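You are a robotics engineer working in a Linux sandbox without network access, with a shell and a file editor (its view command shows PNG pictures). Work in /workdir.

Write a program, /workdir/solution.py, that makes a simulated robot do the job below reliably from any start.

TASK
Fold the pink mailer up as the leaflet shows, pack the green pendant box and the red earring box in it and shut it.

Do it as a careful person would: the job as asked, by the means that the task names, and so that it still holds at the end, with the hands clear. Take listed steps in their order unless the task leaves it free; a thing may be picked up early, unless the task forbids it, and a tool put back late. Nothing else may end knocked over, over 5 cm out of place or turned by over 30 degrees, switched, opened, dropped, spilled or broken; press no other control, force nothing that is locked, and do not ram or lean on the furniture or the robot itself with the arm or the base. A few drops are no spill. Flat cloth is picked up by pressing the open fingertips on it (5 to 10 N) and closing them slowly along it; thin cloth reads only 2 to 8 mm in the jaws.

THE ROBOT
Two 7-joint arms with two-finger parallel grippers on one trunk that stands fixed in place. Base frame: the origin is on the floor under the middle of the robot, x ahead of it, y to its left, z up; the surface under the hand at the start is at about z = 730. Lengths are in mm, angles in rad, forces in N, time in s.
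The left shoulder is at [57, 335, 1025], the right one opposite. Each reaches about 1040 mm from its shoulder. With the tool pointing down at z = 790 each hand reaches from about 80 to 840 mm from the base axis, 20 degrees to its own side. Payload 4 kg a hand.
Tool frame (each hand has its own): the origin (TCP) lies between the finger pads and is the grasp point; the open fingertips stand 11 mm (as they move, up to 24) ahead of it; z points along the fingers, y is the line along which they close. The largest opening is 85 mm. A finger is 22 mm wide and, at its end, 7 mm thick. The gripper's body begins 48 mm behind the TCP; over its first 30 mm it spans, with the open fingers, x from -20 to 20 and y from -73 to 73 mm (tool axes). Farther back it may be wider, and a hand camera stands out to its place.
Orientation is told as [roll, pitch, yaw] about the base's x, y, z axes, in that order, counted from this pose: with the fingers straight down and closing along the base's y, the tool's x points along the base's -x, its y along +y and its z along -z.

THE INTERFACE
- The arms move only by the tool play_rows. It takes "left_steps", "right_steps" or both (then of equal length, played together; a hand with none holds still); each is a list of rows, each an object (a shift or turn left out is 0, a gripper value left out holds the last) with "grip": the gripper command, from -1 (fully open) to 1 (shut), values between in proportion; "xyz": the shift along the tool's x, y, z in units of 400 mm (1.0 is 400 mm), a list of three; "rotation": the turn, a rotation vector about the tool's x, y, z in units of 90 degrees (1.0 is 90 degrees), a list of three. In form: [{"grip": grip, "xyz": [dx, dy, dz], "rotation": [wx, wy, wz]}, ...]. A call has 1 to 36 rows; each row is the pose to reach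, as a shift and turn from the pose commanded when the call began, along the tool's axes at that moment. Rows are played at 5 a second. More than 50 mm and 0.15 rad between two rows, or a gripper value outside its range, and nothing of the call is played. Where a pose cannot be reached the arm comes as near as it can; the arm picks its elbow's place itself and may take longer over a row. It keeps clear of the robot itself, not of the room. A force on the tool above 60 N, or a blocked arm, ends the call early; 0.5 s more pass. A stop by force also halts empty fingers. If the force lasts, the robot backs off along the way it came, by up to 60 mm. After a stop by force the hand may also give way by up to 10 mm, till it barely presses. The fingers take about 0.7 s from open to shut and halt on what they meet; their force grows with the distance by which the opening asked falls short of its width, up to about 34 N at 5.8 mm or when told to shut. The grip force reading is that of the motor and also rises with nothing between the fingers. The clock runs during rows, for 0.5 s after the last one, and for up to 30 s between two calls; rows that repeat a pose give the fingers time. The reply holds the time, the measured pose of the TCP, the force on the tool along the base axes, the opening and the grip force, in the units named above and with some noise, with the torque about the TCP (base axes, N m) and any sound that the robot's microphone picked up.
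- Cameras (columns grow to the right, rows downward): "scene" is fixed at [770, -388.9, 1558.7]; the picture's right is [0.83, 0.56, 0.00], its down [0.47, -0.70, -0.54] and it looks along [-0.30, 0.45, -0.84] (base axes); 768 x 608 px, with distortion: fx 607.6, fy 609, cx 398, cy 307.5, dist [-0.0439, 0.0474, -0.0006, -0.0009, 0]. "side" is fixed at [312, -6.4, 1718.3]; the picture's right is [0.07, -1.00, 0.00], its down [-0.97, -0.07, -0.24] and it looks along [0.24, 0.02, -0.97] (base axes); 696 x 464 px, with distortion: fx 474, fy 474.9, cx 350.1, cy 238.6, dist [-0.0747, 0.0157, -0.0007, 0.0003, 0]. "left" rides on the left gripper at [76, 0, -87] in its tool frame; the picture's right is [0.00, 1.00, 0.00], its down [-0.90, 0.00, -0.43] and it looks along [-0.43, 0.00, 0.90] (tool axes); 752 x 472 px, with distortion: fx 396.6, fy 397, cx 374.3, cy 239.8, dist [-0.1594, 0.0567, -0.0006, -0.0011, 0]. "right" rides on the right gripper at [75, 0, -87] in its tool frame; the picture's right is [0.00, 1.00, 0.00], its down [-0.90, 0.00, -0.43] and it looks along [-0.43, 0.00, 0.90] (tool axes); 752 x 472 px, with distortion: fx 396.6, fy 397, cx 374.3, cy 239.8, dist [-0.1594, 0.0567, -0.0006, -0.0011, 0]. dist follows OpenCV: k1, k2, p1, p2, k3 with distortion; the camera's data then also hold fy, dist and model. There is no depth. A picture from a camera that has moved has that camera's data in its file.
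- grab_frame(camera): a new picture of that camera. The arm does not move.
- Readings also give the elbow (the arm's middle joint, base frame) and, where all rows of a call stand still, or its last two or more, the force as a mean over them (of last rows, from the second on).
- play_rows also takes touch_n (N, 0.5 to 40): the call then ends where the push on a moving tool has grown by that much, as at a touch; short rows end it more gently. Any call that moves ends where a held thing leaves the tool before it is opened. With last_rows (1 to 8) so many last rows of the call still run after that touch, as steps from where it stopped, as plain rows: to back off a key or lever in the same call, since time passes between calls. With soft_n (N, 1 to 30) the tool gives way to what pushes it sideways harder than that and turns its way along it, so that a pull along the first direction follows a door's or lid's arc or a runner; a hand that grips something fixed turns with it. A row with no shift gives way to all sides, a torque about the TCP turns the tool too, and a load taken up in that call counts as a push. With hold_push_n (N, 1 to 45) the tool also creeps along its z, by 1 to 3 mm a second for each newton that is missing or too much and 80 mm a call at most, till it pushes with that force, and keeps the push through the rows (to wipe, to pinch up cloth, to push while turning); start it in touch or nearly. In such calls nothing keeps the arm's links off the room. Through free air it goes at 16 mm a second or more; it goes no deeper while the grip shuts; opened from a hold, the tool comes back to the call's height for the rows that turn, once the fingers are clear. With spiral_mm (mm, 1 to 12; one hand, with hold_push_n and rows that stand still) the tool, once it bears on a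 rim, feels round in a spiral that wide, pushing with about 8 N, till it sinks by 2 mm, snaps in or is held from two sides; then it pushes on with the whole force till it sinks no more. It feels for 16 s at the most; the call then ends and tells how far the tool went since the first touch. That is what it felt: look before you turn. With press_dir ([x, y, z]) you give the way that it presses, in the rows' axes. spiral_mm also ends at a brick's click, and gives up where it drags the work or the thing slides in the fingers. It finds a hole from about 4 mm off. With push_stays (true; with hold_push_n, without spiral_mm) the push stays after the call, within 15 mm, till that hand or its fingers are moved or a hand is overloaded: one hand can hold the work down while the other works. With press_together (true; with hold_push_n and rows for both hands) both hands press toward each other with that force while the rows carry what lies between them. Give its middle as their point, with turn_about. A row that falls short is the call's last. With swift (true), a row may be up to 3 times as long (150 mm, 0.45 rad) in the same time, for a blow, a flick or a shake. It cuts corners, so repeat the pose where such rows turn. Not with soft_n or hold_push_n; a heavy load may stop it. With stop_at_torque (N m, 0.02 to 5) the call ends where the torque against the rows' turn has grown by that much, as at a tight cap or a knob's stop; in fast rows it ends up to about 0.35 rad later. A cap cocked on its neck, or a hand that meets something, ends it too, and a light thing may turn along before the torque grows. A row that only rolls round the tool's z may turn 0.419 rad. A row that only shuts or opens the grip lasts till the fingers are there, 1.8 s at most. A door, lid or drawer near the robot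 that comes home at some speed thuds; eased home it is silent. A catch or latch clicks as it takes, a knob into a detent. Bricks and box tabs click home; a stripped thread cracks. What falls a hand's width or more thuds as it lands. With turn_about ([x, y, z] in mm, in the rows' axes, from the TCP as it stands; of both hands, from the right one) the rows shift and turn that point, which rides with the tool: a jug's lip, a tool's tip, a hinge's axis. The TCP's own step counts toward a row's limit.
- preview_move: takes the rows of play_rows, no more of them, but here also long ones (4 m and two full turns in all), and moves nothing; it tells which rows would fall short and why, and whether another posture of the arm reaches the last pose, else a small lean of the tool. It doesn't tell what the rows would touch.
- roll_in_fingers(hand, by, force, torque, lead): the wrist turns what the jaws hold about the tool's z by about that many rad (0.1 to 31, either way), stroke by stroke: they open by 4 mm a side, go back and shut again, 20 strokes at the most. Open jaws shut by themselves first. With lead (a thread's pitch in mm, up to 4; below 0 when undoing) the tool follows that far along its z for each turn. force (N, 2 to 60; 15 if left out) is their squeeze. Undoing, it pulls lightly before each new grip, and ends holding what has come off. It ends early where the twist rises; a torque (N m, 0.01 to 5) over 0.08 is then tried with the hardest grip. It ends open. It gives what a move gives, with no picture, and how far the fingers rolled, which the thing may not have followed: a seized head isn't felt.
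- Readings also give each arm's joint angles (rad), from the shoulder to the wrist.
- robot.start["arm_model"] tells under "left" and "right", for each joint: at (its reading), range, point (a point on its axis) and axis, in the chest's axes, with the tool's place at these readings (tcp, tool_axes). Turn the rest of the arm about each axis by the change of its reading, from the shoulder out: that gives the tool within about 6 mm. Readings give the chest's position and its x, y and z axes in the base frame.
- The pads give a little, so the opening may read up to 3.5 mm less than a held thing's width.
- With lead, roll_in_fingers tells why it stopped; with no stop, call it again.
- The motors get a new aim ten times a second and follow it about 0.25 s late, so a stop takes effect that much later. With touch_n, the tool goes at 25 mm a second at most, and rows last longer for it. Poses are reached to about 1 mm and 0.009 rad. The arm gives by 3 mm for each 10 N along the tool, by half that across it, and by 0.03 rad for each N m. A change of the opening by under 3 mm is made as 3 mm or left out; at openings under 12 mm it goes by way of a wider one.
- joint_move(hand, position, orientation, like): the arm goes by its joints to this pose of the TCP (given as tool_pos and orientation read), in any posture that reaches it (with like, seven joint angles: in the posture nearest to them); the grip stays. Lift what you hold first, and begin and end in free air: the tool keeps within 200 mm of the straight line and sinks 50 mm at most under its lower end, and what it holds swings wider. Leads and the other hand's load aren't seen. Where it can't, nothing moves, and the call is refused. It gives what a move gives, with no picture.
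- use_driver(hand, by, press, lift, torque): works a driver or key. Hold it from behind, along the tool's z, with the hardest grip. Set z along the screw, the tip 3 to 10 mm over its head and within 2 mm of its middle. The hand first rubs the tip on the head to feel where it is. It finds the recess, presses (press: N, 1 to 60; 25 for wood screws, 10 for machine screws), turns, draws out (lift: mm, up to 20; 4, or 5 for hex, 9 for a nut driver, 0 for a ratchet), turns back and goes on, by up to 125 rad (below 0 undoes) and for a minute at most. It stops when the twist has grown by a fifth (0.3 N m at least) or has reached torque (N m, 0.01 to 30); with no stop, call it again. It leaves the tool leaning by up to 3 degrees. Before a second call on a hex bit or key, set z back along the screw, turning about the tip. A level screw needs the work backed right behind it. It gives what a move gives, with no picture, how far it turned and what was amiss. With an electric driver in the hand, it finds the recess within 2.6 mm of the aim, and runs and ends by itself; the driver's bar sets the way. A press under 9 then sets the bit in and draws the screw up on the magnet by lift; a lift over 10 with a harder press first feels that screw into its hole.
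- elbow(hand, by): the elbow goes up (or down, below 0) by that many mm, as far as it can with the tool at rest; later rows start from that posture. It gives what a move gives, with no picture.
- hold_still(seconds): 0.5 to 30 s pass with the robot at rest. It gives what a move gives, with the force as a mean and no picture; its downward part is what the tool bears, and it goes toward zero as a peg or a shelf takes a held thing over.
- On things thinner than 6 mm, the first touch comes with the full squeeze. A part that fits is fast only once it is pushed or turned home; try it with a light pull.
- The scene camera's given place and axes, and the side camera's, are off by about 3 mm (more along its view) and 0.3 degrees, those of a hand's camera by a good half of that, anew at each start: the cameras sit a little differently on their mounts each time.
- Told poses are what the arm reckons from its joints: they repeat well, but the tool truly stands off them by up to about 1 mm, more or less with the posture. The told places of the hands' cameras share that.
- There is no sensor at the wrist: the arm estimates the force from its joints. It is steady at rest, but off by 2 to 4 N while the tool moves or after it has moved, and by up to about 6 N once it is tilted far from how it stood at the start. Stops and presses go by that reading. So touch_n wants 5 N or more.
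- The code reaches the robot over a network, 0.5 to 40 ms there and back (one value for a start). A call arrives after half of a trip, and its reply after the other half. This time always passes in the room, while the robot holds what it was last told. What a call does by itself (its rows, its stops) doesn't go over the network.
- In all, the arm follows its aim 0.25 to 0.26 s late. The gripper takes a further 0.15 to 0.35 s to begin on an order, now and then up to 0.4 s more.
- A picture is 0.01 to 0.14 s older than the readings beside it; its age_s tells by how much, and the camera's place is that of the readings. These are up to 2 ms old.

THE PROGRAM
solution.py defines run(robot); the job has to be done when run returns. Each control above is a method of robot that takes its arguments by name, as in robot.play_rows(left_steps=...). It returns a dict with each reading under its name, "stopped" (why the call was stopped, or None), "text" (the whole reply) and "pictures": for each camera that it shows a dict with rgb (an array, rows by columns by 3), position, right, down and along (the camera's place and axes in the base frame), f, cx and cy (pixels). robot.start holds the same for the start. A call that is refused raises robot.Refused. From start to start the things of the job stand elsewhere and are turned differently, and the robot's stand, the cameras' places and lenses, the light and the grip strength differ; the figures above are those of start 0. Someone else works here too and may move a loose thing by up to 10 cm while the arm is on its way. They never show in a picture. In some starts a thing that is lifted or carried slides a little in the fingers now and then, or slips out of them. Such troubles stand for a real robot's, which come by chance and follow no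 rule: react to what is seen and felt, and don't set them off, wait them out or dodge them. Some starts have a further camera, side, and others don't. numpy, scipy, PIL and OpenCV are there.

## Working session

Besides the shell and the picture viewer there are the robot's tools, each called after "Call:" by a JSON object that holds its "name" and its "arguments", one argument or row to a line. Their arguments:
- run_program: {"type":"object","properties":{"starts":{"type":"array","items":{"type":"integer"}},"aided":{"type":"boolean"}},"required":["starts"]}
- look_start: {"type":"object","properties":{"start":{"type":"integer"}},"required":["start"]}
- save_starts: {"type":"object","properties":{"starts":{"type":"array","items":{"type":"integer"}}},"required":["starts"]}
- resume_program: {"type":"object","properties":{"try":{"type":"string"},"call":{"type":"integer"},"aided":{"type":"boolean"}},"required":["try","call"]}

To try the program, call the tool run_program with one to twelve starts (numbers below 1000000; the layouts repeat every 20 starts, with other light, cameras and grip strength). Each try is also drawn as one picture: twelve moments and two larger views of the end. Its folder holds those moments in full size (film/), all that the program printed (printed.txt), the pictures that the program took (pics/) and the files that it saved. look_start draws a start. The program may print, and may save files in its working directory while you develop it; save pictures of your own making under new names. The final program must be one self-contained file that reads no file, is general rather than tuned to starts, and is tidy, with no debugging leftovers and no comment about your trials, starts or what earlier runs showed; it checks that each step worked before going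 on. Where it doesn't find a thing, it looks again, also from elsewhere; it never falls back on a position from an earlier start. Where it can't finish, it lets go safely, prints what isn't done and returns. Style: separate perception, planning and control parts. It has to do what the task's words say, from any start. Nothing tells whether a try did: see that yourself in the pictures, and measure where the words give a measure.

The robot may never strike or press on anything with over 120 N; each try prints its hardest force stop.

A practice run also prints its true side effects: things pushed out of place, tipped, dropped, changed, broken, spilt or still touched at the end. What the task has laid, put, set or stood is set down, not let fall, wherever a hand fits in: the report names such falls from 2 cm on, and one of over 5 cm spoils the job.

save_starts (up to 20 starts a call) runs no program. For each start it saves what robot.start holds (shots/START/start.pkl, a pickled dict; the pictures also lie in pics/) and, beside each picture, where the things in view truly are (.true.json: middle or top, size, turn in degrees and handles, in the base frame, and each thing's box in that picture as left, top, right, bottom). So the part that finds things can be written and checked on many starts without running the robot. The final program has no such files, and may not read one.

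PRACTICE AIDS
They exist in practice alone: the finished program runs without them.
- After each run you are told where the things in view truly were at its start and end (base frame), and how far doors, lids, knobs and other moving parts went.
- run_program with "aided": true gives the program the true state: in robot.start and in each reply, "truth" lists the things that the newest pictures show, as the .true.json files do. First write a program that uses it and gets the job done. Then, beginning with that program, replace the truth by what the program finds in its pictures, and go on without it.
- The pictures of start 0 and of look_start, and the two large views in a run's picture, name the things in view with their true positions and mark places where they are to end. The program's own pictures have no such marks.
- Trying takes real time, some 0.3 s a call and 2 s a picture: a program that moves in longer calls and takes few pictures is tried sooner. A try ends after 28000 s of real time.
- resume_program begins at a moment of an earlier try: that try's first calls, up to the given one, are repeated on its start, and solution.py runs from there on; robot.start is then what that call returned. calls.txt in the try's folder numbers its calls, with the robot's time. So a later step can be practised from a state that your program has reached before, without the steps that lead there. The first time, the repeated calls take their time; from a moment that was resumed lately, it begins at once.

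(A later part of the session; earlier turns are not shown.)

View /workdir/view/all_scene_a.png

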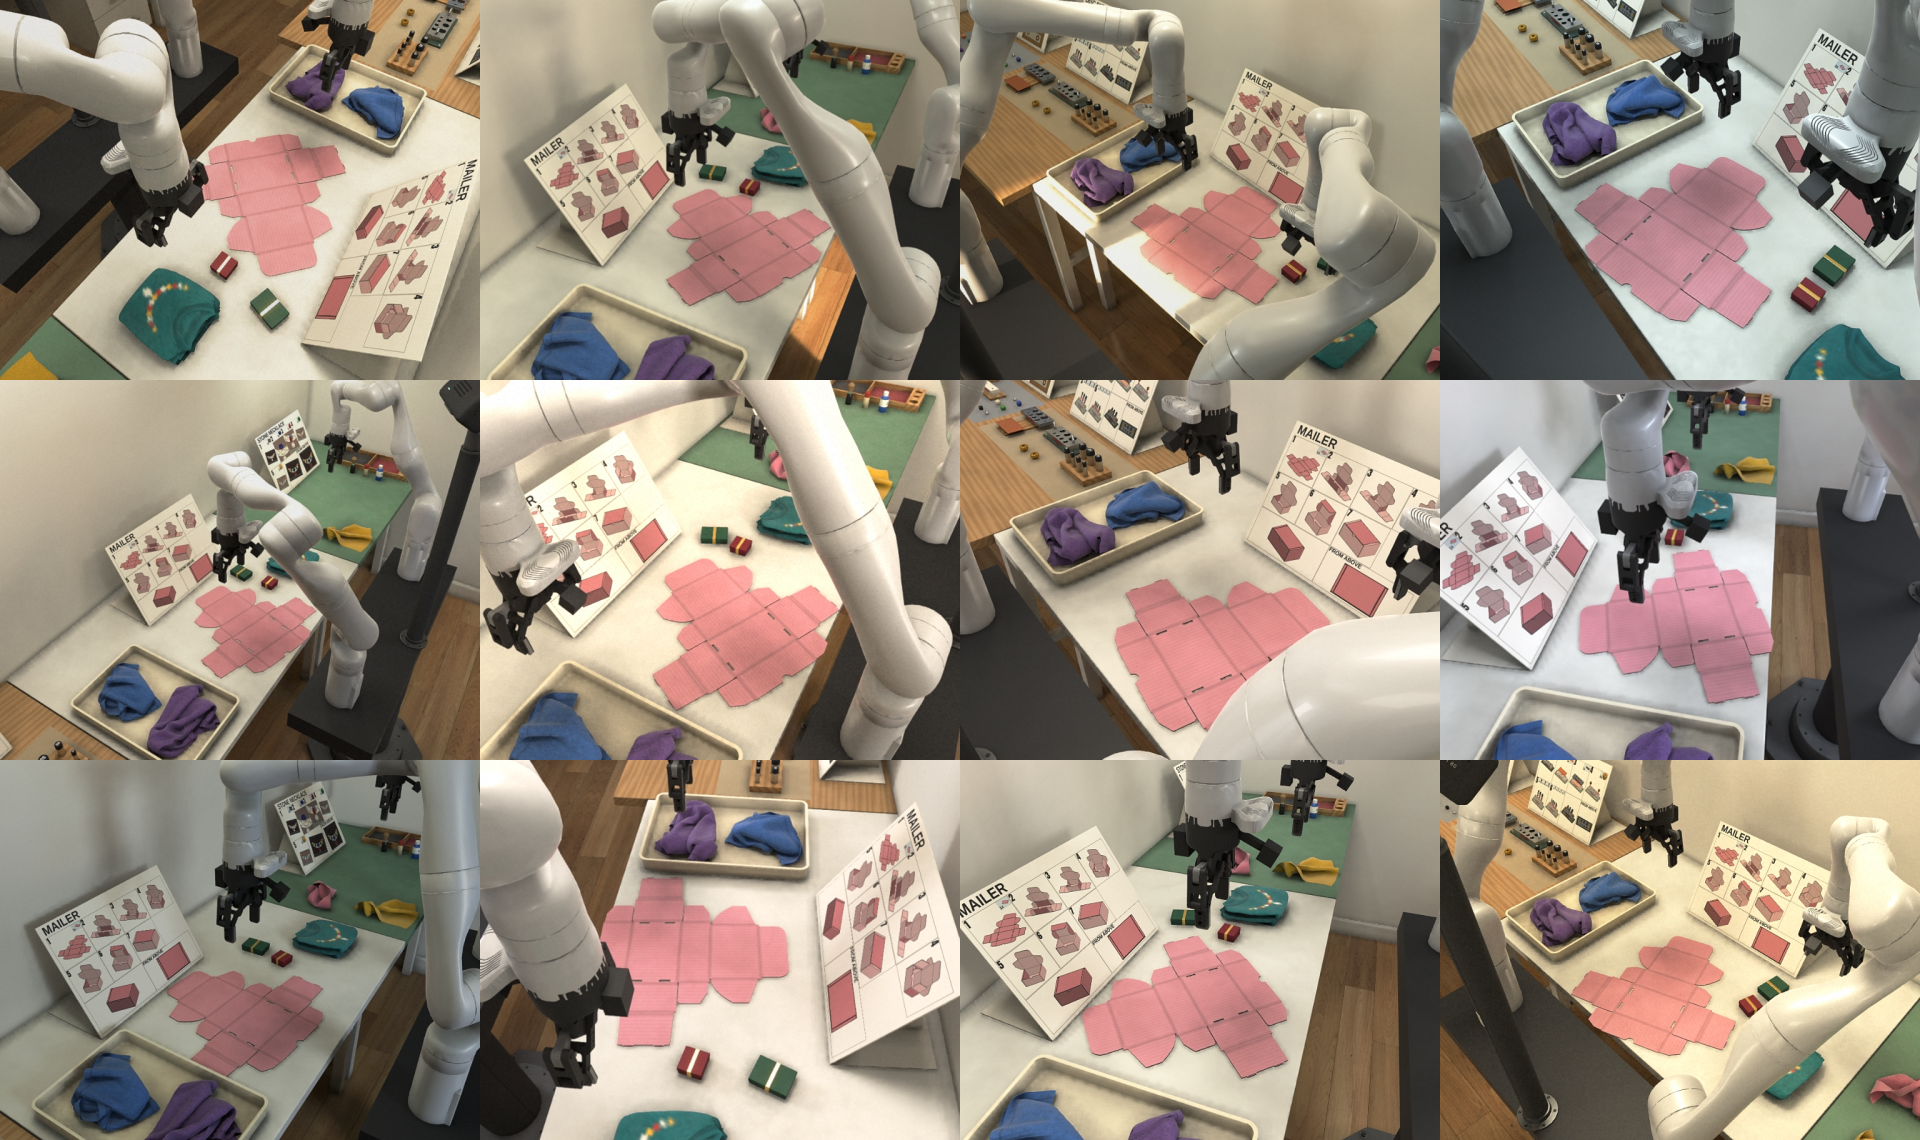

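View /workdir/view/leaf.png

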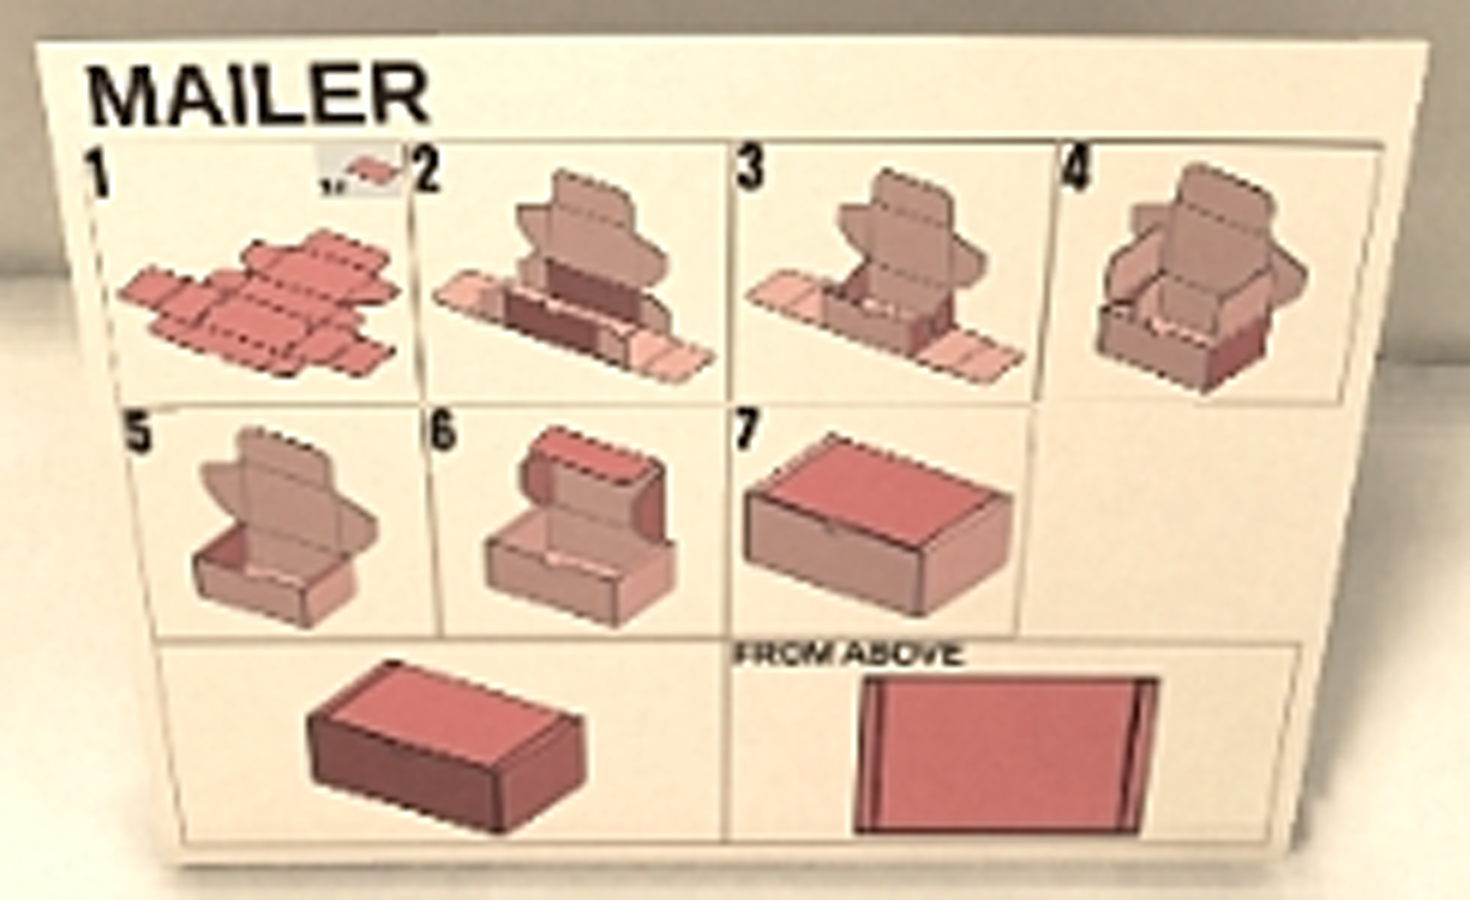

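```bash
cd /workdir; cat > /tmp/m.py <<'E'
import json,pickle,cv2,numpy as np,collections
acc=collections.defaultdict(list)
for s in range(20):
    st=pickle.load(open(f'shots/{s}/start.pkl','rb'))
    th={}
    for c in st['pictures']:
        for t in json.load(open(f'shots/{s}/pics/000_{c}.true.json'))['things']:
            th[t['name']]=t
    m=th.get('pink mailer',{})
    a=np.radians(m['yaw']);R=np.array([[np.cos(a),-np.sin(a),0],[np.sin(a),np.cos(a),0],[0,0,1]]);c=np.array(m['centre'])
    for n,t in th.items():
        if 'mailer' in n:
            for k in ['centre','pivot','top']:
                if k in t: acc[n,k].append(R.T@(np.array(t[k])-c))
            if 'handles' in t: acc[n,'handles'].append(R.T@(np.array(t['handles'][0])-c))
            if 'axis' in t: acc[n,'axis'].append(R.T@(np.array(t['axis'])))
            if 'shut_open' in t: acc[n,'so'].append(t['shut_open'])
    print(s,st['left_tool_pos'],st['right_tool_pos'],st['pictures']['side']['position'],st['pictures']['side']['rgb'].shape,st['pictures']['side']['f'],st['pictures']['left']['rgb'].shape,st['pictures']['left']['f'],st['chest position'])
for k in sorted(acc): print(k,len(acc[k]),np.round(np.mean(acc[k],0),1),np.round(np.std(acc[k],0),1))
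E
python3 /tmp/m.py
```

```text
0 [559.3, 283.7, 983.8] [505.4, -199.7, 994.5] [ 312.    -6.4 1718.3] (464, 696, 3) 474.0 (472, 752, 3) 396.6 [0.1, 0.1, 1024.7]
1 [521.6, 151.5, 986.7] [468.4, -276.5, 1029.8] [ 348.7 -104.5 1708.1] (464, 696, 3) 464.1 (472, 752, 3) 396.6 [0.0, 0.1, 1024.9]
2 [528.0, 129.2, 996.4] [531.5, -277.2, 966.7] [ 314.4 -108.2 1712.8] (464, 696, 3) 512.2 (472, 752, 3) 396.6 [-0.0, 0.1, 1024.8]
3 [508.1, 192.7, 967.5] [423.7, -181.0, 1068.2] [  24.7   17.8 2020.3] (464, 696, 3) 584.6 (472, 752, 3) 396.6 [-0.0, -0.1, 1024.6]
4 [422.3, 341.1, 1063.8] [487.6, -537.6, 984.8] [ 197.8 -119.2 1857.2] (464, 696, 3) 584.6 (472, 752, 3) 396.6 [-0.1, 0.2, 1024.7]
5 [546.4, 517.0, 996.3] [453.8, -73.2, 1027.8] [ 198.3   54.9 1733.7] (464, 696, 3) 495.7 (472, 752, 3) 396.6 [-0.1, 0.0, 1024.9]
6 [522.6, 149.2, 973.1] [511.6, -330.1, 994.9] [ 260.8   36.9 1699.8] (464, 696, 3) 450.1 (472, 752, 3) 396.6 [-0.1, -0.0, 1024.6]
7 [519.2, 306.8, 979.6] [513.5, -178.5, 999.4] [ 182.6   -5.  1663. ] (464, 696, 3) 504.6 (472, 752, 3) 396.6 [0.1, -0.1, 1024.7]
8 [490.7, 372.7, 1055.7] [487.2, -537.4, 1044.3] [ 229.3 -303.7 1850.4] (464, 696, 3) 584.6 (472, 752, 3) 396.6 [0.2, -0.0, 1025.0]
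9 [524.0, 346.0, 1003.1] [507.3, -194.5, 1047.5] [ 192.6   54.5 1668.4] (464, 696, 3) 486.7 (472, 752, 3) 396.6 [0.1, -0.0, 1024.8]
10 [528.0, 128.8, 1020.9] [461.0, -288.4, 1017.0] [ 237.6 -125.2 2024.9] (464, 696, 3) 584.6 (472, 752, 3) 396.6 [-0.0, 0.2, 1024.6]
11 [507.4, 194.6, 1046.8] [560.0, -283.5, 969.0] [ 269.9  -39.2 1729.7] (464, 696, 3) 431.8 (472, 752, 3) 396.6 [0.0, -0.1, 1024.9]
12 [442.2, 316.6, 1049.6] [439.1, -137.6, 1049.8] [ 197.1  -16.7 1719.8] (464, 696, 3) 519.1 (472, 752, 3) 396.6 [-0.1, 0.1, 1024.8]
13 [490.5, 234.9, 1016.9] [480.6, -252.9, 999.1] [ 354.7 -210.4 1667.6] (464, 696, 3) 580.6 (472, 752, 3) 396.6 [0.1, 0.1, 1024.8]
14 [462.1, 286.7, 1047.7] [510.6, -186.5, 1012.7] [ 251.1  179.9 1695. ] (464, 696, 3) 457.7 (472, 752, 3) 396.6 [0.1, 0.0, 1024.9]
15 [463.1, 283.7, 1044.2] [449.9, -94.0, 1049.3] [3.2150e+02 1.0000e+00 1.7288e+03] (464, 696, 3) 460.7 (472, 752, 3) 396.6 [-0.1, 0.1, 1024.8]
16 [436.3, 144.5, 1072.1] [314.3, -568.5, 1052.0] [ 633.9  -38.7 1893.9] (464, 696, 3) 388.6 (472, 752, 3) 396.6 [-0.0, 0.1, 1024.7]
17 [477.6, 260.0, 1011.3] [541.2, -248.6, 986.2] [ 586.3   60.5 1730. ] (464, 696, 3) 426.7 (472, 752, 3) 396.6 [0.0, -0.1, 1024.9]
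18 [501.3, 210.5, 971.7] [519.8, -158.6, 1038.5] [ 3.3130e+02 -1.3000e+00  1.7385e+03] (464, 696, 3) 459.2 (472, 752, 3) 396.6 [0.1, 0.0, 1024.6]
19 [491.2, 390.3, 1020.6] [500.1, -510.0, 980.1] [ 156.5    5.7 1853.6] (464, 696, 3) 455.1 (472, 752, 3) 396.6 [-0.1, -0.1, 1024.8]
('mailer leaflet', 'centre') 2 [ 40.2 411.4 132. ] [110.    4.3   0. ]
('pink mailer', 'centre') 20 [0. 0. 0.] [0. 0. 0.]
('pink mailer back wall', 'axis') 18 [1. 0. 0.] [0. 0. 0.]
('pink mailer back wall', 'centre') 18 [-0.3 86.6  0. ] [0.5 0.4 0. ]
('pink mailer back wall', 'pivot') 18 [-0.1 53.9  0. ] [0.5 0.4 0. ]
('pink mailer back wall', 'so') 18 [90.  0.] [0. 0.]
('pink mailer front wall', 'axis') 13 [-1. -0.  0.] [0. 0. 0.]
('pink mailer front wall', 'centre') 13 [  0.2 -86.1   0. ] [0.6 0.4 0. ]
('pink mailer front wall', 'pivot') 13 [  0.3 -54.    0. ] [0.4 0.4 0. ]
('pink mailer front wall', 'so') 13 [90.  0.] [0. 0.]
('pink mailer inside', 'top') 20 [0.1 4.  2. ] [0.5 0.3 0. ]
('pink mailer left back ear', 'axis') 18 [-0.  1.  0.] [0. 0. 0.]
('pink mailer left back ear', 'centre') 18 [-104.1   84.8    0. ] [0.3 0.5 0. ]
('pink mailer left back ear', 'handles') 18 [-122.    80.9    0. ] [0.5 0.5 0. ]
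('pink mailer left back ear', 'pivot') 18 [-80.2  87.1   0. ] [0.5 0.5 0. ]
('pink mailer left back ear', 'so') 18 [90.  0.] [0. 0.]
('pink mailer left front ear', 'axis') 15 [-0.  1.  0.] [0. 0. 0.]
('pink mailer left front ear', 'centre') 15 [-103.4  -85.4    0. ] [0.6 0.3 0. ]
('pink mailer left front ear', 'handles') 15 [-121.6  -81.7    0. ] [0.6 0.5 0. ]
('pink mailer left front ear', 'pivot') 15 [-79.5 -87.4   0. ] [0.5 0.4 0. ]
('pink mailer left front ear', 'so') 15 [90.  0.] [0. 0.]
('pink mailer left inner wall', 'axis') 19 [-0.  1.  0.] [0. 0. 0.]
('pink mailer left inner wall', 'centre') 19 [-187.1   -0.6    0. ] [0.4 0.7 0. ]
('pink mailer left inner wall', 'handles') 19 [-211.4   -0.6    0. ] [0.4 0.8 0. ]
('pink mailer left inner wall', 'pivot') 19 [-155.    -0.5    0. ] [0.4 0.6 0. ]
('pink mailer left inner wall', 'so') 19 [90.  0.] [0. 0.]
('pink mailer left lid wing', 'axis') 15 [-0.  1.  0.] [0. 0. 0.]
('pink mailer left lid wing', 'centre') 15 [-96.5 171.    0. ] [0.6 0.5 0. ]
('pink mailer left lid wing', 'handles') 15 [-120.6  181.4    0. ] [0.6 0.5 0. ]
('pink mailer left lid wing', 'pivot') 15 [-72.5 169.4   0. ] [0.6 0.4 0. ]
('pink mailer left lid wing', 'so') 15 [90.  0.] [0. 0.]
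('pink mailer left outer wall', 'axis') 19 [-0.  1.  0.] [0. 0. 0.]
('pink mailer left outer wall', 'centre') 19 [-116.    -0.4    0. ] [0.4 0.6 0. ]
('pink mailer left outer wall', 'pivot') 19 [-83.2  -0.2   0. ] [0.5 0.5 0. ]
('pink mailer left outer wall', 'so') 19 [90.  0.] [0. 0.]
('pink mailer left wall top', 'axis') 19 [-0.  1.  0.] [0. 0. 0.]
('pink mailer left wall top', 'centre') 19 [-151.8   -0.4    0. ] [0.4 0.7 0. ]
('pink mailer left wall top', 'pivot') 19 [-148.2   -0.4    0. ] [0.5 0.6 0. ]
('pink mailer left wall top', 'so') 19 [90.  0.] [0. 0.]
('pink mailer lid', 'axis') 12 [1. 0. 0.] [0. 0. 0.]
('pink mailer lid', 'centre') 12 [ -0.5 171.5   0. ] [0.5 0.3 0. ]
('pink mailer lid', 'pivot') 12 [ -0.3 119.1   0. ] [0.4 0.3 0. ]
('pink mailer lid', 'so') 12 [90.  0.] [0. 0.]
('pink mailer right back ear', 'axis') 7 [ 0. -1.  0.] [0. 0. 0.]
('pink mailer right back ear', 'centre') 7 [103.3  85.5   0. ] [0.6 0.9 0. ]
('pink mailer right back ear', 'handles') 7 [121.5  81.5   0. ] [0.6 0.8 0. ]
('pink mailer right back ear', 'pivot') 7 [79.6 87.6  0. ] [0.9 0.8 0. ]
('pink mailer right back ear', 'so') 7 [90.  0.] [0. 0.]
('pink mailer right front ear', 'axis') 3 [ 0. -1.  0.] [0. 0. 0.]
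('pink mailer right front ear', 'centre') 3 [104.  -84.7   0. ] [0.2 0.3 0. ]
('pink mailer right front ear', 'handles') 3 [122.4 -80.9   0. ] [0.5 0.6 0. ]
('pink mailer right front ear', 'pivot') 3 [ 80.1 -87.1   0. ] [0.3 0.6 0. ]
('pink mailer right front ear', 'so') 3 [90.  0.] [0. 0.]
('pink mailer right inner wall', 'axis') 7 [ 0. -1.  0.] [0. 0. 0.]
('pink mailer right inner wall', 'centre') 7 [187.2   0.3   0. ] [0.3 1.  0. ]
('pink mailer right inner wall', 'handles') 7 [211.3   0.4   0. ] [0.3 1.2 0. ]
('pink mailer right inner wall', 'pivot') 7 [155.1   0.6   0. ] [0.6 1.  0. ]
('pink mailer right inner wall', 'so') 7 [90.  0.] [0. 0.]
('pink mailer right lid wing', 'axis') 9 [ 0. -1.  0.] [0. 0. 0.]
('pink mailer right lid wing', 'centre') 9 [ 95.5 171.6   0. ] [1.  0.7 0. ]
('pink mailer right lid wing', 'handles') 9 [119.4 181.9   0. ] [1.  0.7 0. ]
('pink mailer right lid wing', 'pivot') 9 [ 71.4 169.8   0. ] [1.  0.6 0. ]
('pink mailer right lid wing', 'so') 9 [90.  0.] [0. 0.]
('pink mailer right outer wall', 'axis') 5 [ 0. -1.  0.] [0. 0. 0.]
('pink mailer right outer wall', 'centre') 5 [115.7   0.4   0. ] [0.3 0.5 0. ]
('pink mailer right outer wall', 'pivot') 5 [83.1  0.1  0. ] [0.3 0.5 0. ]
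('pink mailer right outer wall', 'so') 5 [90.  0.] [0. 0.]
('pink mailer right wall top', 'axis') 5 [ 0. -1.  0.] [0. 0. 0.]
('pink mailer right wall top', 'centre') 5 [151.8   0.6   0. ] [0.5 0.7 0. ]
('pink mailer right wall top', 'pivot') 5 [148.3   0.4   0. ] [0.5 0.5 0. ]
('pink mailer right wall top', 'so') 5 [90.  0.] [0. 0.]
('pink mailer tuck flap', 'axis') 7 [ 1. -0.  0.] [0. 0. 0.]
('pink mailer tuck flap', 'centre') 7 [-1.000e-01  2.524e+02  0.000e+00] [0.7 0.4 0. ]
('pink mailer tuck flap', 'handles') 7 [1.000e-01 2.736e+02 0.000e+00] [0.8 0.3 0. ]
('pink mailer tuck flap', 'pivot') 7 [  0.  223.6   0. ] [0.7 0.3 0. ]
('pink mailer tuck flap', 'so') 7 [90.  0.] [0. 0.]
```

View /workdir/view/all_scene_b.png

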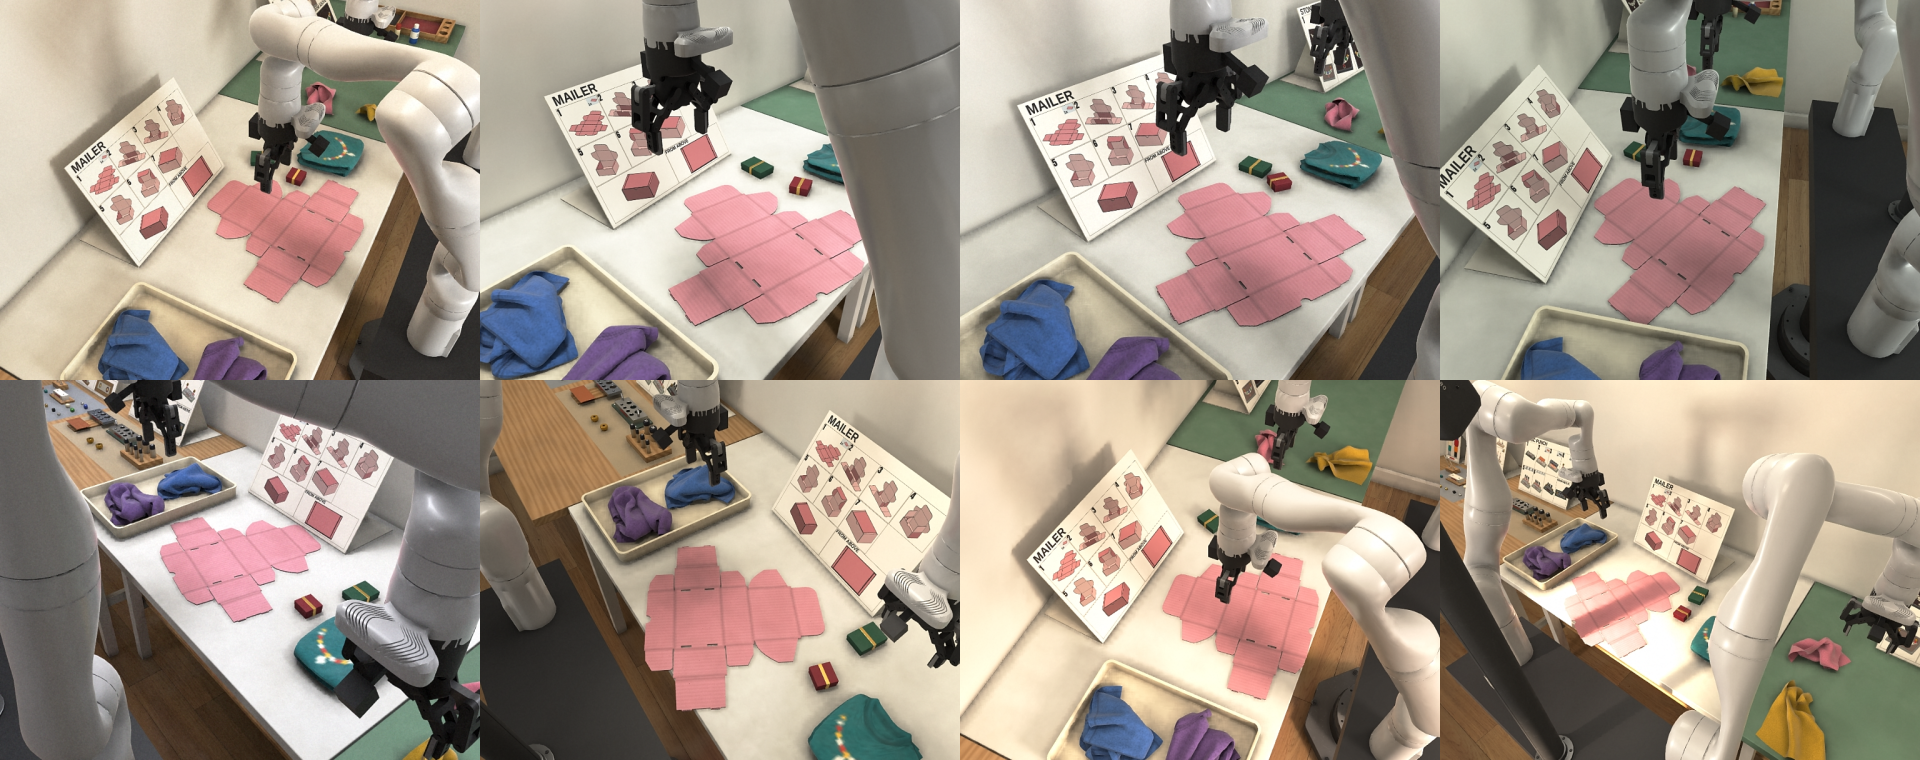

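```bash
mkdir -p /workdir/dev && cd /workdir/dev && cat > lib0.py <<'E'
import numpy as np, cv2, json, time, pickle
from scipy.spatial.transform import Rotation as Rot, Slerp
R0=np.diag([-1.,1.,-1.])
def Rx(a): return Rot.from_euler('x',a,degrees=True).as_matrix()
def Ry(a): return Rot.from_euler('y',a,degrees=True).as_matrix()
def Rz(a): return Rot.from_euler('z',a,degrees=True).as_matrix()
def V(*a): return np.array(a,float)
def rpy2R(o): return Rot.from_euler('xyz',o).as_matrix()@R0
def R2rpy(R): return Rot.from_matrix(R@R0.T).as_euler('xyz')
def w2g(w): return float(np.clip(1-2*w/85.,-1,1))
class Bot:
    def __init__(s,robot):
        s.r=robot; s.last=robot.start; s.cmd={}; s.grip={}; s.n=0; s.truth={}
        for h in('left','right'):
            s.sync(h); w=s.last[h+'_width']; s.grip[h]=-1. if w>84 else (1. if w<1 else w2g(w))
        s.note(robot.start)
    def note(s,r):
        for k in ('left_tool_pos',):
            if k in r: s.last=r
        t=r.get('truth')
        if t:
            if isinstance(t,dict): t=t.get('things',[])
            s.fresh={x['name']:x for x in t}
            s.truth.update(s.fresh)
        return r
    def meas(s,h): return np.array(s.last[h+'_tool_pos'],float),rpy2R(s.last[h+'_orientation'])
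    def sync(s,h): s.cmd[h]=s.meas(h)
    def F(s,h): return np.array(s.last[h+'_ft_force'])
    def play(s,paths,verbose=True,**kw):
        """paths: hand -> list of (p,R,grip)"""
        n=max(len(v) for v in paths.values())
        paths={h:list(v)+[v[-1]]*(n-len(v)) for h,v in paths.items()}
        for i in range(0,n,36):
            args={}
            for h,v in paths.items():
                p0,Rr=s.cmd[h]; rows=[]
                for p,R,g in v[i:i+36]:
                    rows.append(dict(xyz=list(map(float,Rr.T@(p-p0)/400)),rotation=list(map(float,Rot.from_matrix(Rr.T@R).as_rotvec()/(np.pi/2))),grip=float(g)))
                args[h+'_steps']=rows
            r=s.note(s.r.play_rows(**args,**kw)); s.n+=1
            for h,v in paths.items():
                p,R,g=v[i:i+36][-1]; s.cmd[h]=(p,R); s.grip[h]=g
            if r['stopped'] or kw.get('hold_push_n') or kw.get('soft_n'):
                for h in paths: s.sync(h)
            if verbose:
                for h in paths:
                    p,R=s.meas(h); e=p-paths[h][i:i+36][-1][0]
                    print(f"#{s.n} t={r['t']:.1f} {h} p={np.round(p,1)} err={np.round(e,1)} aerr={np.degrees(Rot.from_matrix(R@paths[h][i:i+36][-1][1].T).magnitude()):.1f} F={np.round(s.F(h),1)} w={r[h+'_width']} {r['stopped'] or ''}",[l for l in r['text'].split('\n') if 'sound' in l or 'short' in l or 'reach' in l] or '')
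            if r['stopped']: return r
        return r
    def seg(s,a,b,step=40,astep=.13,n=None):
        (p0,Ra,g0),(p1,Rb,g1)=a,b
        rv=Rot.from_matrix(Ra.T@Rb).as_rotvec()
        n=n or max(1,int(np.ceil(max(np.linalg.norm(p1-p0)/step,np.linalg.norm(rv)/astep))))
        return [(p0+(p1-p0)*k/n,Ra@Rot.from_rotvec(rv*k/n).as_matrix(),g1) for k in range(1,n+1)]
    def path(s,h,way,step=40,astep=.13):
        cur=(*s.cmd[h],s.grip[h]); out=[]
        for w in way:
            p=w[0] if w[0] is not None else cur[0]; R=w[1] if len(w)>1 and w[1] is not None else cur[1]; g=w[2] if len(w)>2 and w[2] is not None else cur[2]
            nx=(np.array(p,float),R,g); out+=s.seg(cur,nx,step,astep); cur=nx
        return out
    def go(s,h,*way,step=40,astep=.13,**kw): return s.play({h:s.path(h,way,step,astep)},**kw)
    def go2(s,wl,wr,step=40,astep=.13,**kw): return s.play({'left':s.path('left',wl,step,astep),'right':s.path('right',wr,step,astep)},**kw)
    def pic(s,cam,name=None):
        r=s.note(s.r.grab_frame(camera=cam)); s.n+=1; p=r['pictures'][cam]
        if name:
            cv2.imwrite(name+'.png',p['rgb'][...,::-1]); pickle.dump(p,open(name+'.pkl','wb'))
        return p
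    def angles(s):
        return {n.replace('pink mailer ',''):t['now'] for n,t in s.fresh.items() if 'now' in t and 'mailer' in n}
E
cat > e1.py <<'E'
def run(robot):
    b=Bot(robot); print(type(robot.start['truth']))
    m=b.truth['pink mailer']; c=V(*m['centre']); c[2]=730; M=Rz(m['yaw'])
    W=lambda x,y,z: c+M@V(x,y,z)
    def look(h,tgt,height,yaw,name):
        R=Rz(yaw)@Ry(25.5)@R0
        p=tgt+V(0,0,height)-R@V(76,0,-87)
        r=b.go(h,(p,R)); print(r['text']); print(list(r),list(r.get('pictures',{})))
        b.pic(h,name)
    b.go('right',(V(400,-350,1050),))
    look('left',W(0,60,0),420,0,'top')
    look('left',W(-140,0,0),200,0,'lw')
    look('left',W(0,-50,0),200,0,'fr')
    look('left',W(0,200,0),230,0,'lid')
    print(b.angles())
    b.go('left',(V(450,200,1000),R0,1))
    # photograph the left gripper from the right hand
    R=Rx(80)@Rz(0)@R0
    b.go('right',(V(450,-20,1010),R))
    b.pic('right','g1')
    b.go('left',(None,Rz(-90)@R0,1))
    b.pic('right','g2')
    b.go('left',(None,None,-1),(None,),(None,),(None,))
    b.pic('right','g3')
    b.pic('scene','s'); b.pic('side','sd')
E
cat > mk.sh <<'E'
#!/bin/bash
cd /workdir/dev; cat "$@" > ../solution.py; python3 -m py_compile ../solution.py && echo ok
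E
chmod +x mk.sh; ./mk.sh lib0.py e1.py
```

```text
ok
```

Call:
{"name": "run_program", "arguments": {
  "starts": [18],
  "aided": true
}}

```text
start 18: the program ran to its end; ended at 20 s after 18 calls; force stops 0; side effects: none; picture: runs/002_start18/film.png
truly, at the start (base frame, mm): pink mailer middle [426.0, 125.0, 731.0], turned -84.0 degrees; green pendant box middle [702.0, -121.0, 740.0], turned -113.0 degrees; pink mailer inside top [430.0, 125.0, 733.0], turned -84.0 degrees; red earring box middle [562.0, -76.0, 741.0], turned -82.0 degrees; pink mailer left back ear middle [500.0, 237.0, 731.0], turned to 0.0 degrees (shut 90.0, open 0.0); pink mailer back wall middle [512.0, 134.0, 731.0], turned to -0.0 degrees (shut 90.0, open 0.0); pink mailer left lid wing middle [586.0, 238.0, 731.0], turned to 0.0 degrees (shut 90.0, open 0.0); pink mailer left outer wall middle [414.0, 240.0, 731.0], turned to -0.0 degrees (shut 90.0, open 0.0); pink mailer left wall top middle [410.0, 276.0, 731.0], turned to 0.0 degrees (shut 90.0, open 0.0); pink mailer lid middle [596.0, 143.0, 731.0], turned to -0.0 degrees (shut 90.0, open 0.0); pink mailer left inner wall middle [406.0, 311.0, 731.0], turned to 0.0 degrees (shut 90.0, open 0.0); folded teal t-shirt middle [515.0, -252.0, 760.0], turned -89.0 degrees; pink mailer left front ear middle [330.0, 219.0, 731.0], turned to -0.0 degrees (shut 90.0, open 0.0); pink mailer right back ear middle [521.0, 31.0, 731.0], turned to 0.0 degrees (shut 90.0, open 0.0); pink mailer tuck flap middle [677.0, 151.0, 731.0], turned to -0.0 degrees (shut 90.0, open 0.0); pink mailer front wall middle [340.0, 116.0, 731.0], turned to 0.0 degrees (shut 90.0, open 0.0)
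truly, at the end (base frame, mm): pink mailer middle [426.0, 125.0, 731.0], turned -84.0 degrees; green pendant box middle [702.0, -121.0, 740.0], turned -113.0 degrees; pink mailer inside top [430.0, 125.0, 733.0], turned -84.0 degrees; red earring box middle [562.0, -76.0, 741.0], turned -82.0 degrees; pink mailer left outer wall middle [414.0, 240.0, 731.0], turned to -0.0 degrees (shut 90.0, open 0.0); pink mailer left wall top middle [410.0, 276.0, 731.0], turned to 0.0 degrees (shut 90.0, open 0.0); pink mailer right wall top middle [442.0, -26.0, 731.0], turned to 0.0 degrees (shut 90.0, open 0.0); pink mailer left back ear middle [500.0, 237.0, 731.0], turned to 0.0 degrees (shut 90.0, open 0.0); pink mailer right outer wall middle [438.0, 10.0, 731.0], turned to -0.0 degrees (shut 90.0, open 0.0); pink mailer left front ear middle [330.0, 219.0, 731.0], turned to -0.0 degrees (shut 90.0, open 0.0); pink mailer right inner wall middle [445.0, -61.0, 731.0], turned to 0.0 degrees (shut 90.0, open 0.0); pink mailer back wall middle [512.0, 134.0, 731.0], turned to -0.0 degrees (shut 90.0, open 0.0); pink mailer front wall middle [340.0, 116.0, 731.0], turned to 0.0 degrees (shut 90.0, open 0.0); pink mailer left inner wall middle [406.0, 311.0, 731.0], turned to 0.0 degrees (shut 90.0, open 0.0); pink mailer right back ear middle [521.0, 31.0, 731.0], turned to 0.0 degrees (shut 90.0, open 0.0); pink mailer right front ear middle [352.0, 13.0, 731.0], turned to -0.0 degrees (shut 90.0, open 0.0)
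truly, parts that move: pink mailer left back ear turns from 90 (shut) to 0 (open) degrees: 0 at the start, 0 to 0 on the way, 0 at the end; pink mailer back wall turns from 90 (shut) to 0 (open) degrees: -0 at the start, -0 to -0 on the way, -0 at the end; pink mailer left lid wing turns from 90 (shut) to 0 (open) degrees: 0 at the start, 0 to 0 on the way, 0 at the end; pink mailer left outer wall turns from 90 (shut) to 0 (open) degrees: -0 at the start, -0 to -0 on the way, -0 at the end; pink mailer left wall top turns from 90 (shut) to 0 (open) degrees: 0 at the start, 0 to 0 on the way, 0 at the end; pink mailer lid turns from 90 (shut) to 0 (open) degrees: -0 at the start, -0 to -0 on the way, -0 at the end; pink mailer left inner wall turns from 90 (shut) to 0 (open) degrees: 0 at the start, 0 to 0 on the way, 0 at the end; pink mailer left front ear turns from 90 (shut) to 0 (open) degrees: -0 at the start, -0 to -0 on the way, -0 at the end
lbow', 'right_tool_pos', 'right_orientation', 'right_ft_force', 'right_torque', 'right_width', 'right_grasp_force', 'right_joint angles', 'right_elbow', "left joints allow a turn about the tool's z of", 'chest position', 'chest axes', 'truth', 'pictures'] []
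#8 t=9.1 left p=[628.6 143.4 845.1] err=[-27.4  -2.5  -3.7] aerr=0.1 F=[ 3.2 -2.5  0.4] w=85.0  ['left hand out of reach, approached as far as the arm can: row 7 (row 7: joint 6 at its end (1 is at the shoulder); short by 27.0 mm and 0.0 rad)']
t: 9.1
left_tool_pos: [628.6, 143.4, 845.1]
left_orientation: [0.0, 0.445, 0.002]
left_ft_force: [3.2, -2.5, 0.4]
left_torque: [0.34, 0.49, -0.16]
left_width: 85.0
left_grasp_force: 0.1
left_joint angles: [0.23, 1.389, -0.497, 0.143, 0.344, 2.049, 2.803]
left_elbow: [464.1, 241.8, 1103.9]
left hand out of reach, approached as far as the arm can: row 7 (row 7: joint 6 at its end (1 is at the shoulder); short by 27.0 mm and 0.0 rad)
right_tool_pos: [400.1, -350.0, 1049.8]
right_orientation: [0.0, 0.0, 0.0]
right_ft_force: [1.0, 0.6, -0.3]
right_torque: [-0.04, 0.26, 0.11]
right_width: 85.0
right_grasp_force: 0.1
right_joint angles: [-0.812, 0.162, -0.866, 1.733, 0.127, 1.304, 3.061]
right_elbow: [98.0, -381.0, 1441.1]
left joints allow a turn about the tool's z of: [0.175, -5.76]
chest position: [0.1, 0.0, 1024.6]
chest axes: [[1.0, 0.0, 0.0], [0.0, 1.0, 0.0], [0.0, 0.0, 1.0]]
['stopped', 'text', 't', 'left_tool_pos', 'left_orientation', 'left_ft_force', 'left_torque', 'left_width', 'left_grasp_force', 'left_joint angles', 'left_elbow', 'left hand out of reach, approached as far as the arm can', 'right_tool_pos', 'right_orientation', 'right_ft_force', 'right_torque', 'right_width', 'right_grasp_force', 'right_joint angles', 'right_elbow', "left joints allow a turn about the tool's z of", 'chest position', 'chest axes', 'truth', 'pictures'] []
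{'lid': -0.0, 'tuck flap': -0.0, 'right lid wing': 0.0, 'left lid wing': 0.0, 'back wall': -0.0, 'right back ear': 0.0, 'left back ear': 0.0, 'right outer wall': -0.0, 'left outer wall': -0.0, 'right wall top': 0.0, 'left wall top': 0.0}
#10 t=11.6 left p=[422.1 197.3 996.5] err=[-27.9  -2.7  -3.5] aerr=0.3 F=[ 1.1 -0.3 -2. ] w=0.0  
#11 t=14.3 right p=[ 450.1  -20.3 1010.5] err=[ 0.1 -0.3  0.5] aerr=0.1 F=[-0.7  1.1  3.2] w=85.0  
#13 t=17.7 left p=[422.3 197.9 996. ] err=[-27.7  -2.1  -4. ] aerr=2.7 F=[ 2.7 -0.6  1.4] w=0.0  
#15 t=20.1 left p=[421.7 197.  996. ] err=[-28.3  -3.   -4. ] aerr=2.7 F=[ 1.7 -1.3  1.9] w=85.0
```

```bash
cd /workdir/runs/002_start18; ls . pics film; cat calls.txt | cut -c1-200
```

```text
.:
calls.txt
film
film.png
fr.pkl
fr.png
g1.pkl
g1.png
g2.pkl
g2.png
g3.pkl
g3.png
lid.pkl
lid.png
lw.pkl
lw.png
pics
printed.txt
s.pkl
s.png
sd.pkl
sd.png
solution.py
top.pkl
top.png

film:
00_0s.png
01_0s.png
02_5s.png
03_5s.png
04_12s.png
05_12s.png
06_18s.png
07_18s.png
08_20s.png
09_20s.png
10_20s.png
11_20s.png

pics:
000_left.json
000_left.png
000_right.json
000_right.png
000_scene.json
000_scene.png
000_side.json
000_side.png
003_left.json
003_left.png
006_left.json
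006_left.png
008_left.json
008_left.png
010_left.json
010_left.png
014_right.json
014_right.png
017_right.json
017_right.png
019_right.json
019_right.png
020_scene.json
020_scene.png
021_side.json
021_side.png
1 1.9 s play_rows
2 3.3 s play_rows
3 3.3 s grab_frame
4 5.2 s play_rows
5 5.2 s grab_frame
6 6.6 s play_rows
7 6.6 s grab_frame
8 9.1 s play_rows
9 9.1 s grab_frame
10 11.6 s play_rows
11 14.3 s play_rows
12 14.4 s grab_frame
13 17.7 s play_rows
14 17.7 s grab_frame
15 20.1 s play_rows
16 20.1 s grab_frame
17 20.1 s grab_frame
18 20.2 s grab_frame
```

```bash
cd /workdir/runs/002_start18; python3 -c "
import cv2,numpy as np
r=lambda n:cv2.imread(n+'.png')
cv2.imwrite('/workdir/view/a.png',np.vstack([np.hstack([r('top'),r('lw')]),np.hstack([r('fr'),r('lid')])]))
cv2.imwrite('/workdir/view/b.png',np.vstack([np.hstack([r('g1'),r('g2')]),np.hstack([r('g3'),cv2.resize(r('s'),(752,472))])]))
"
```

```text
(no output)
```

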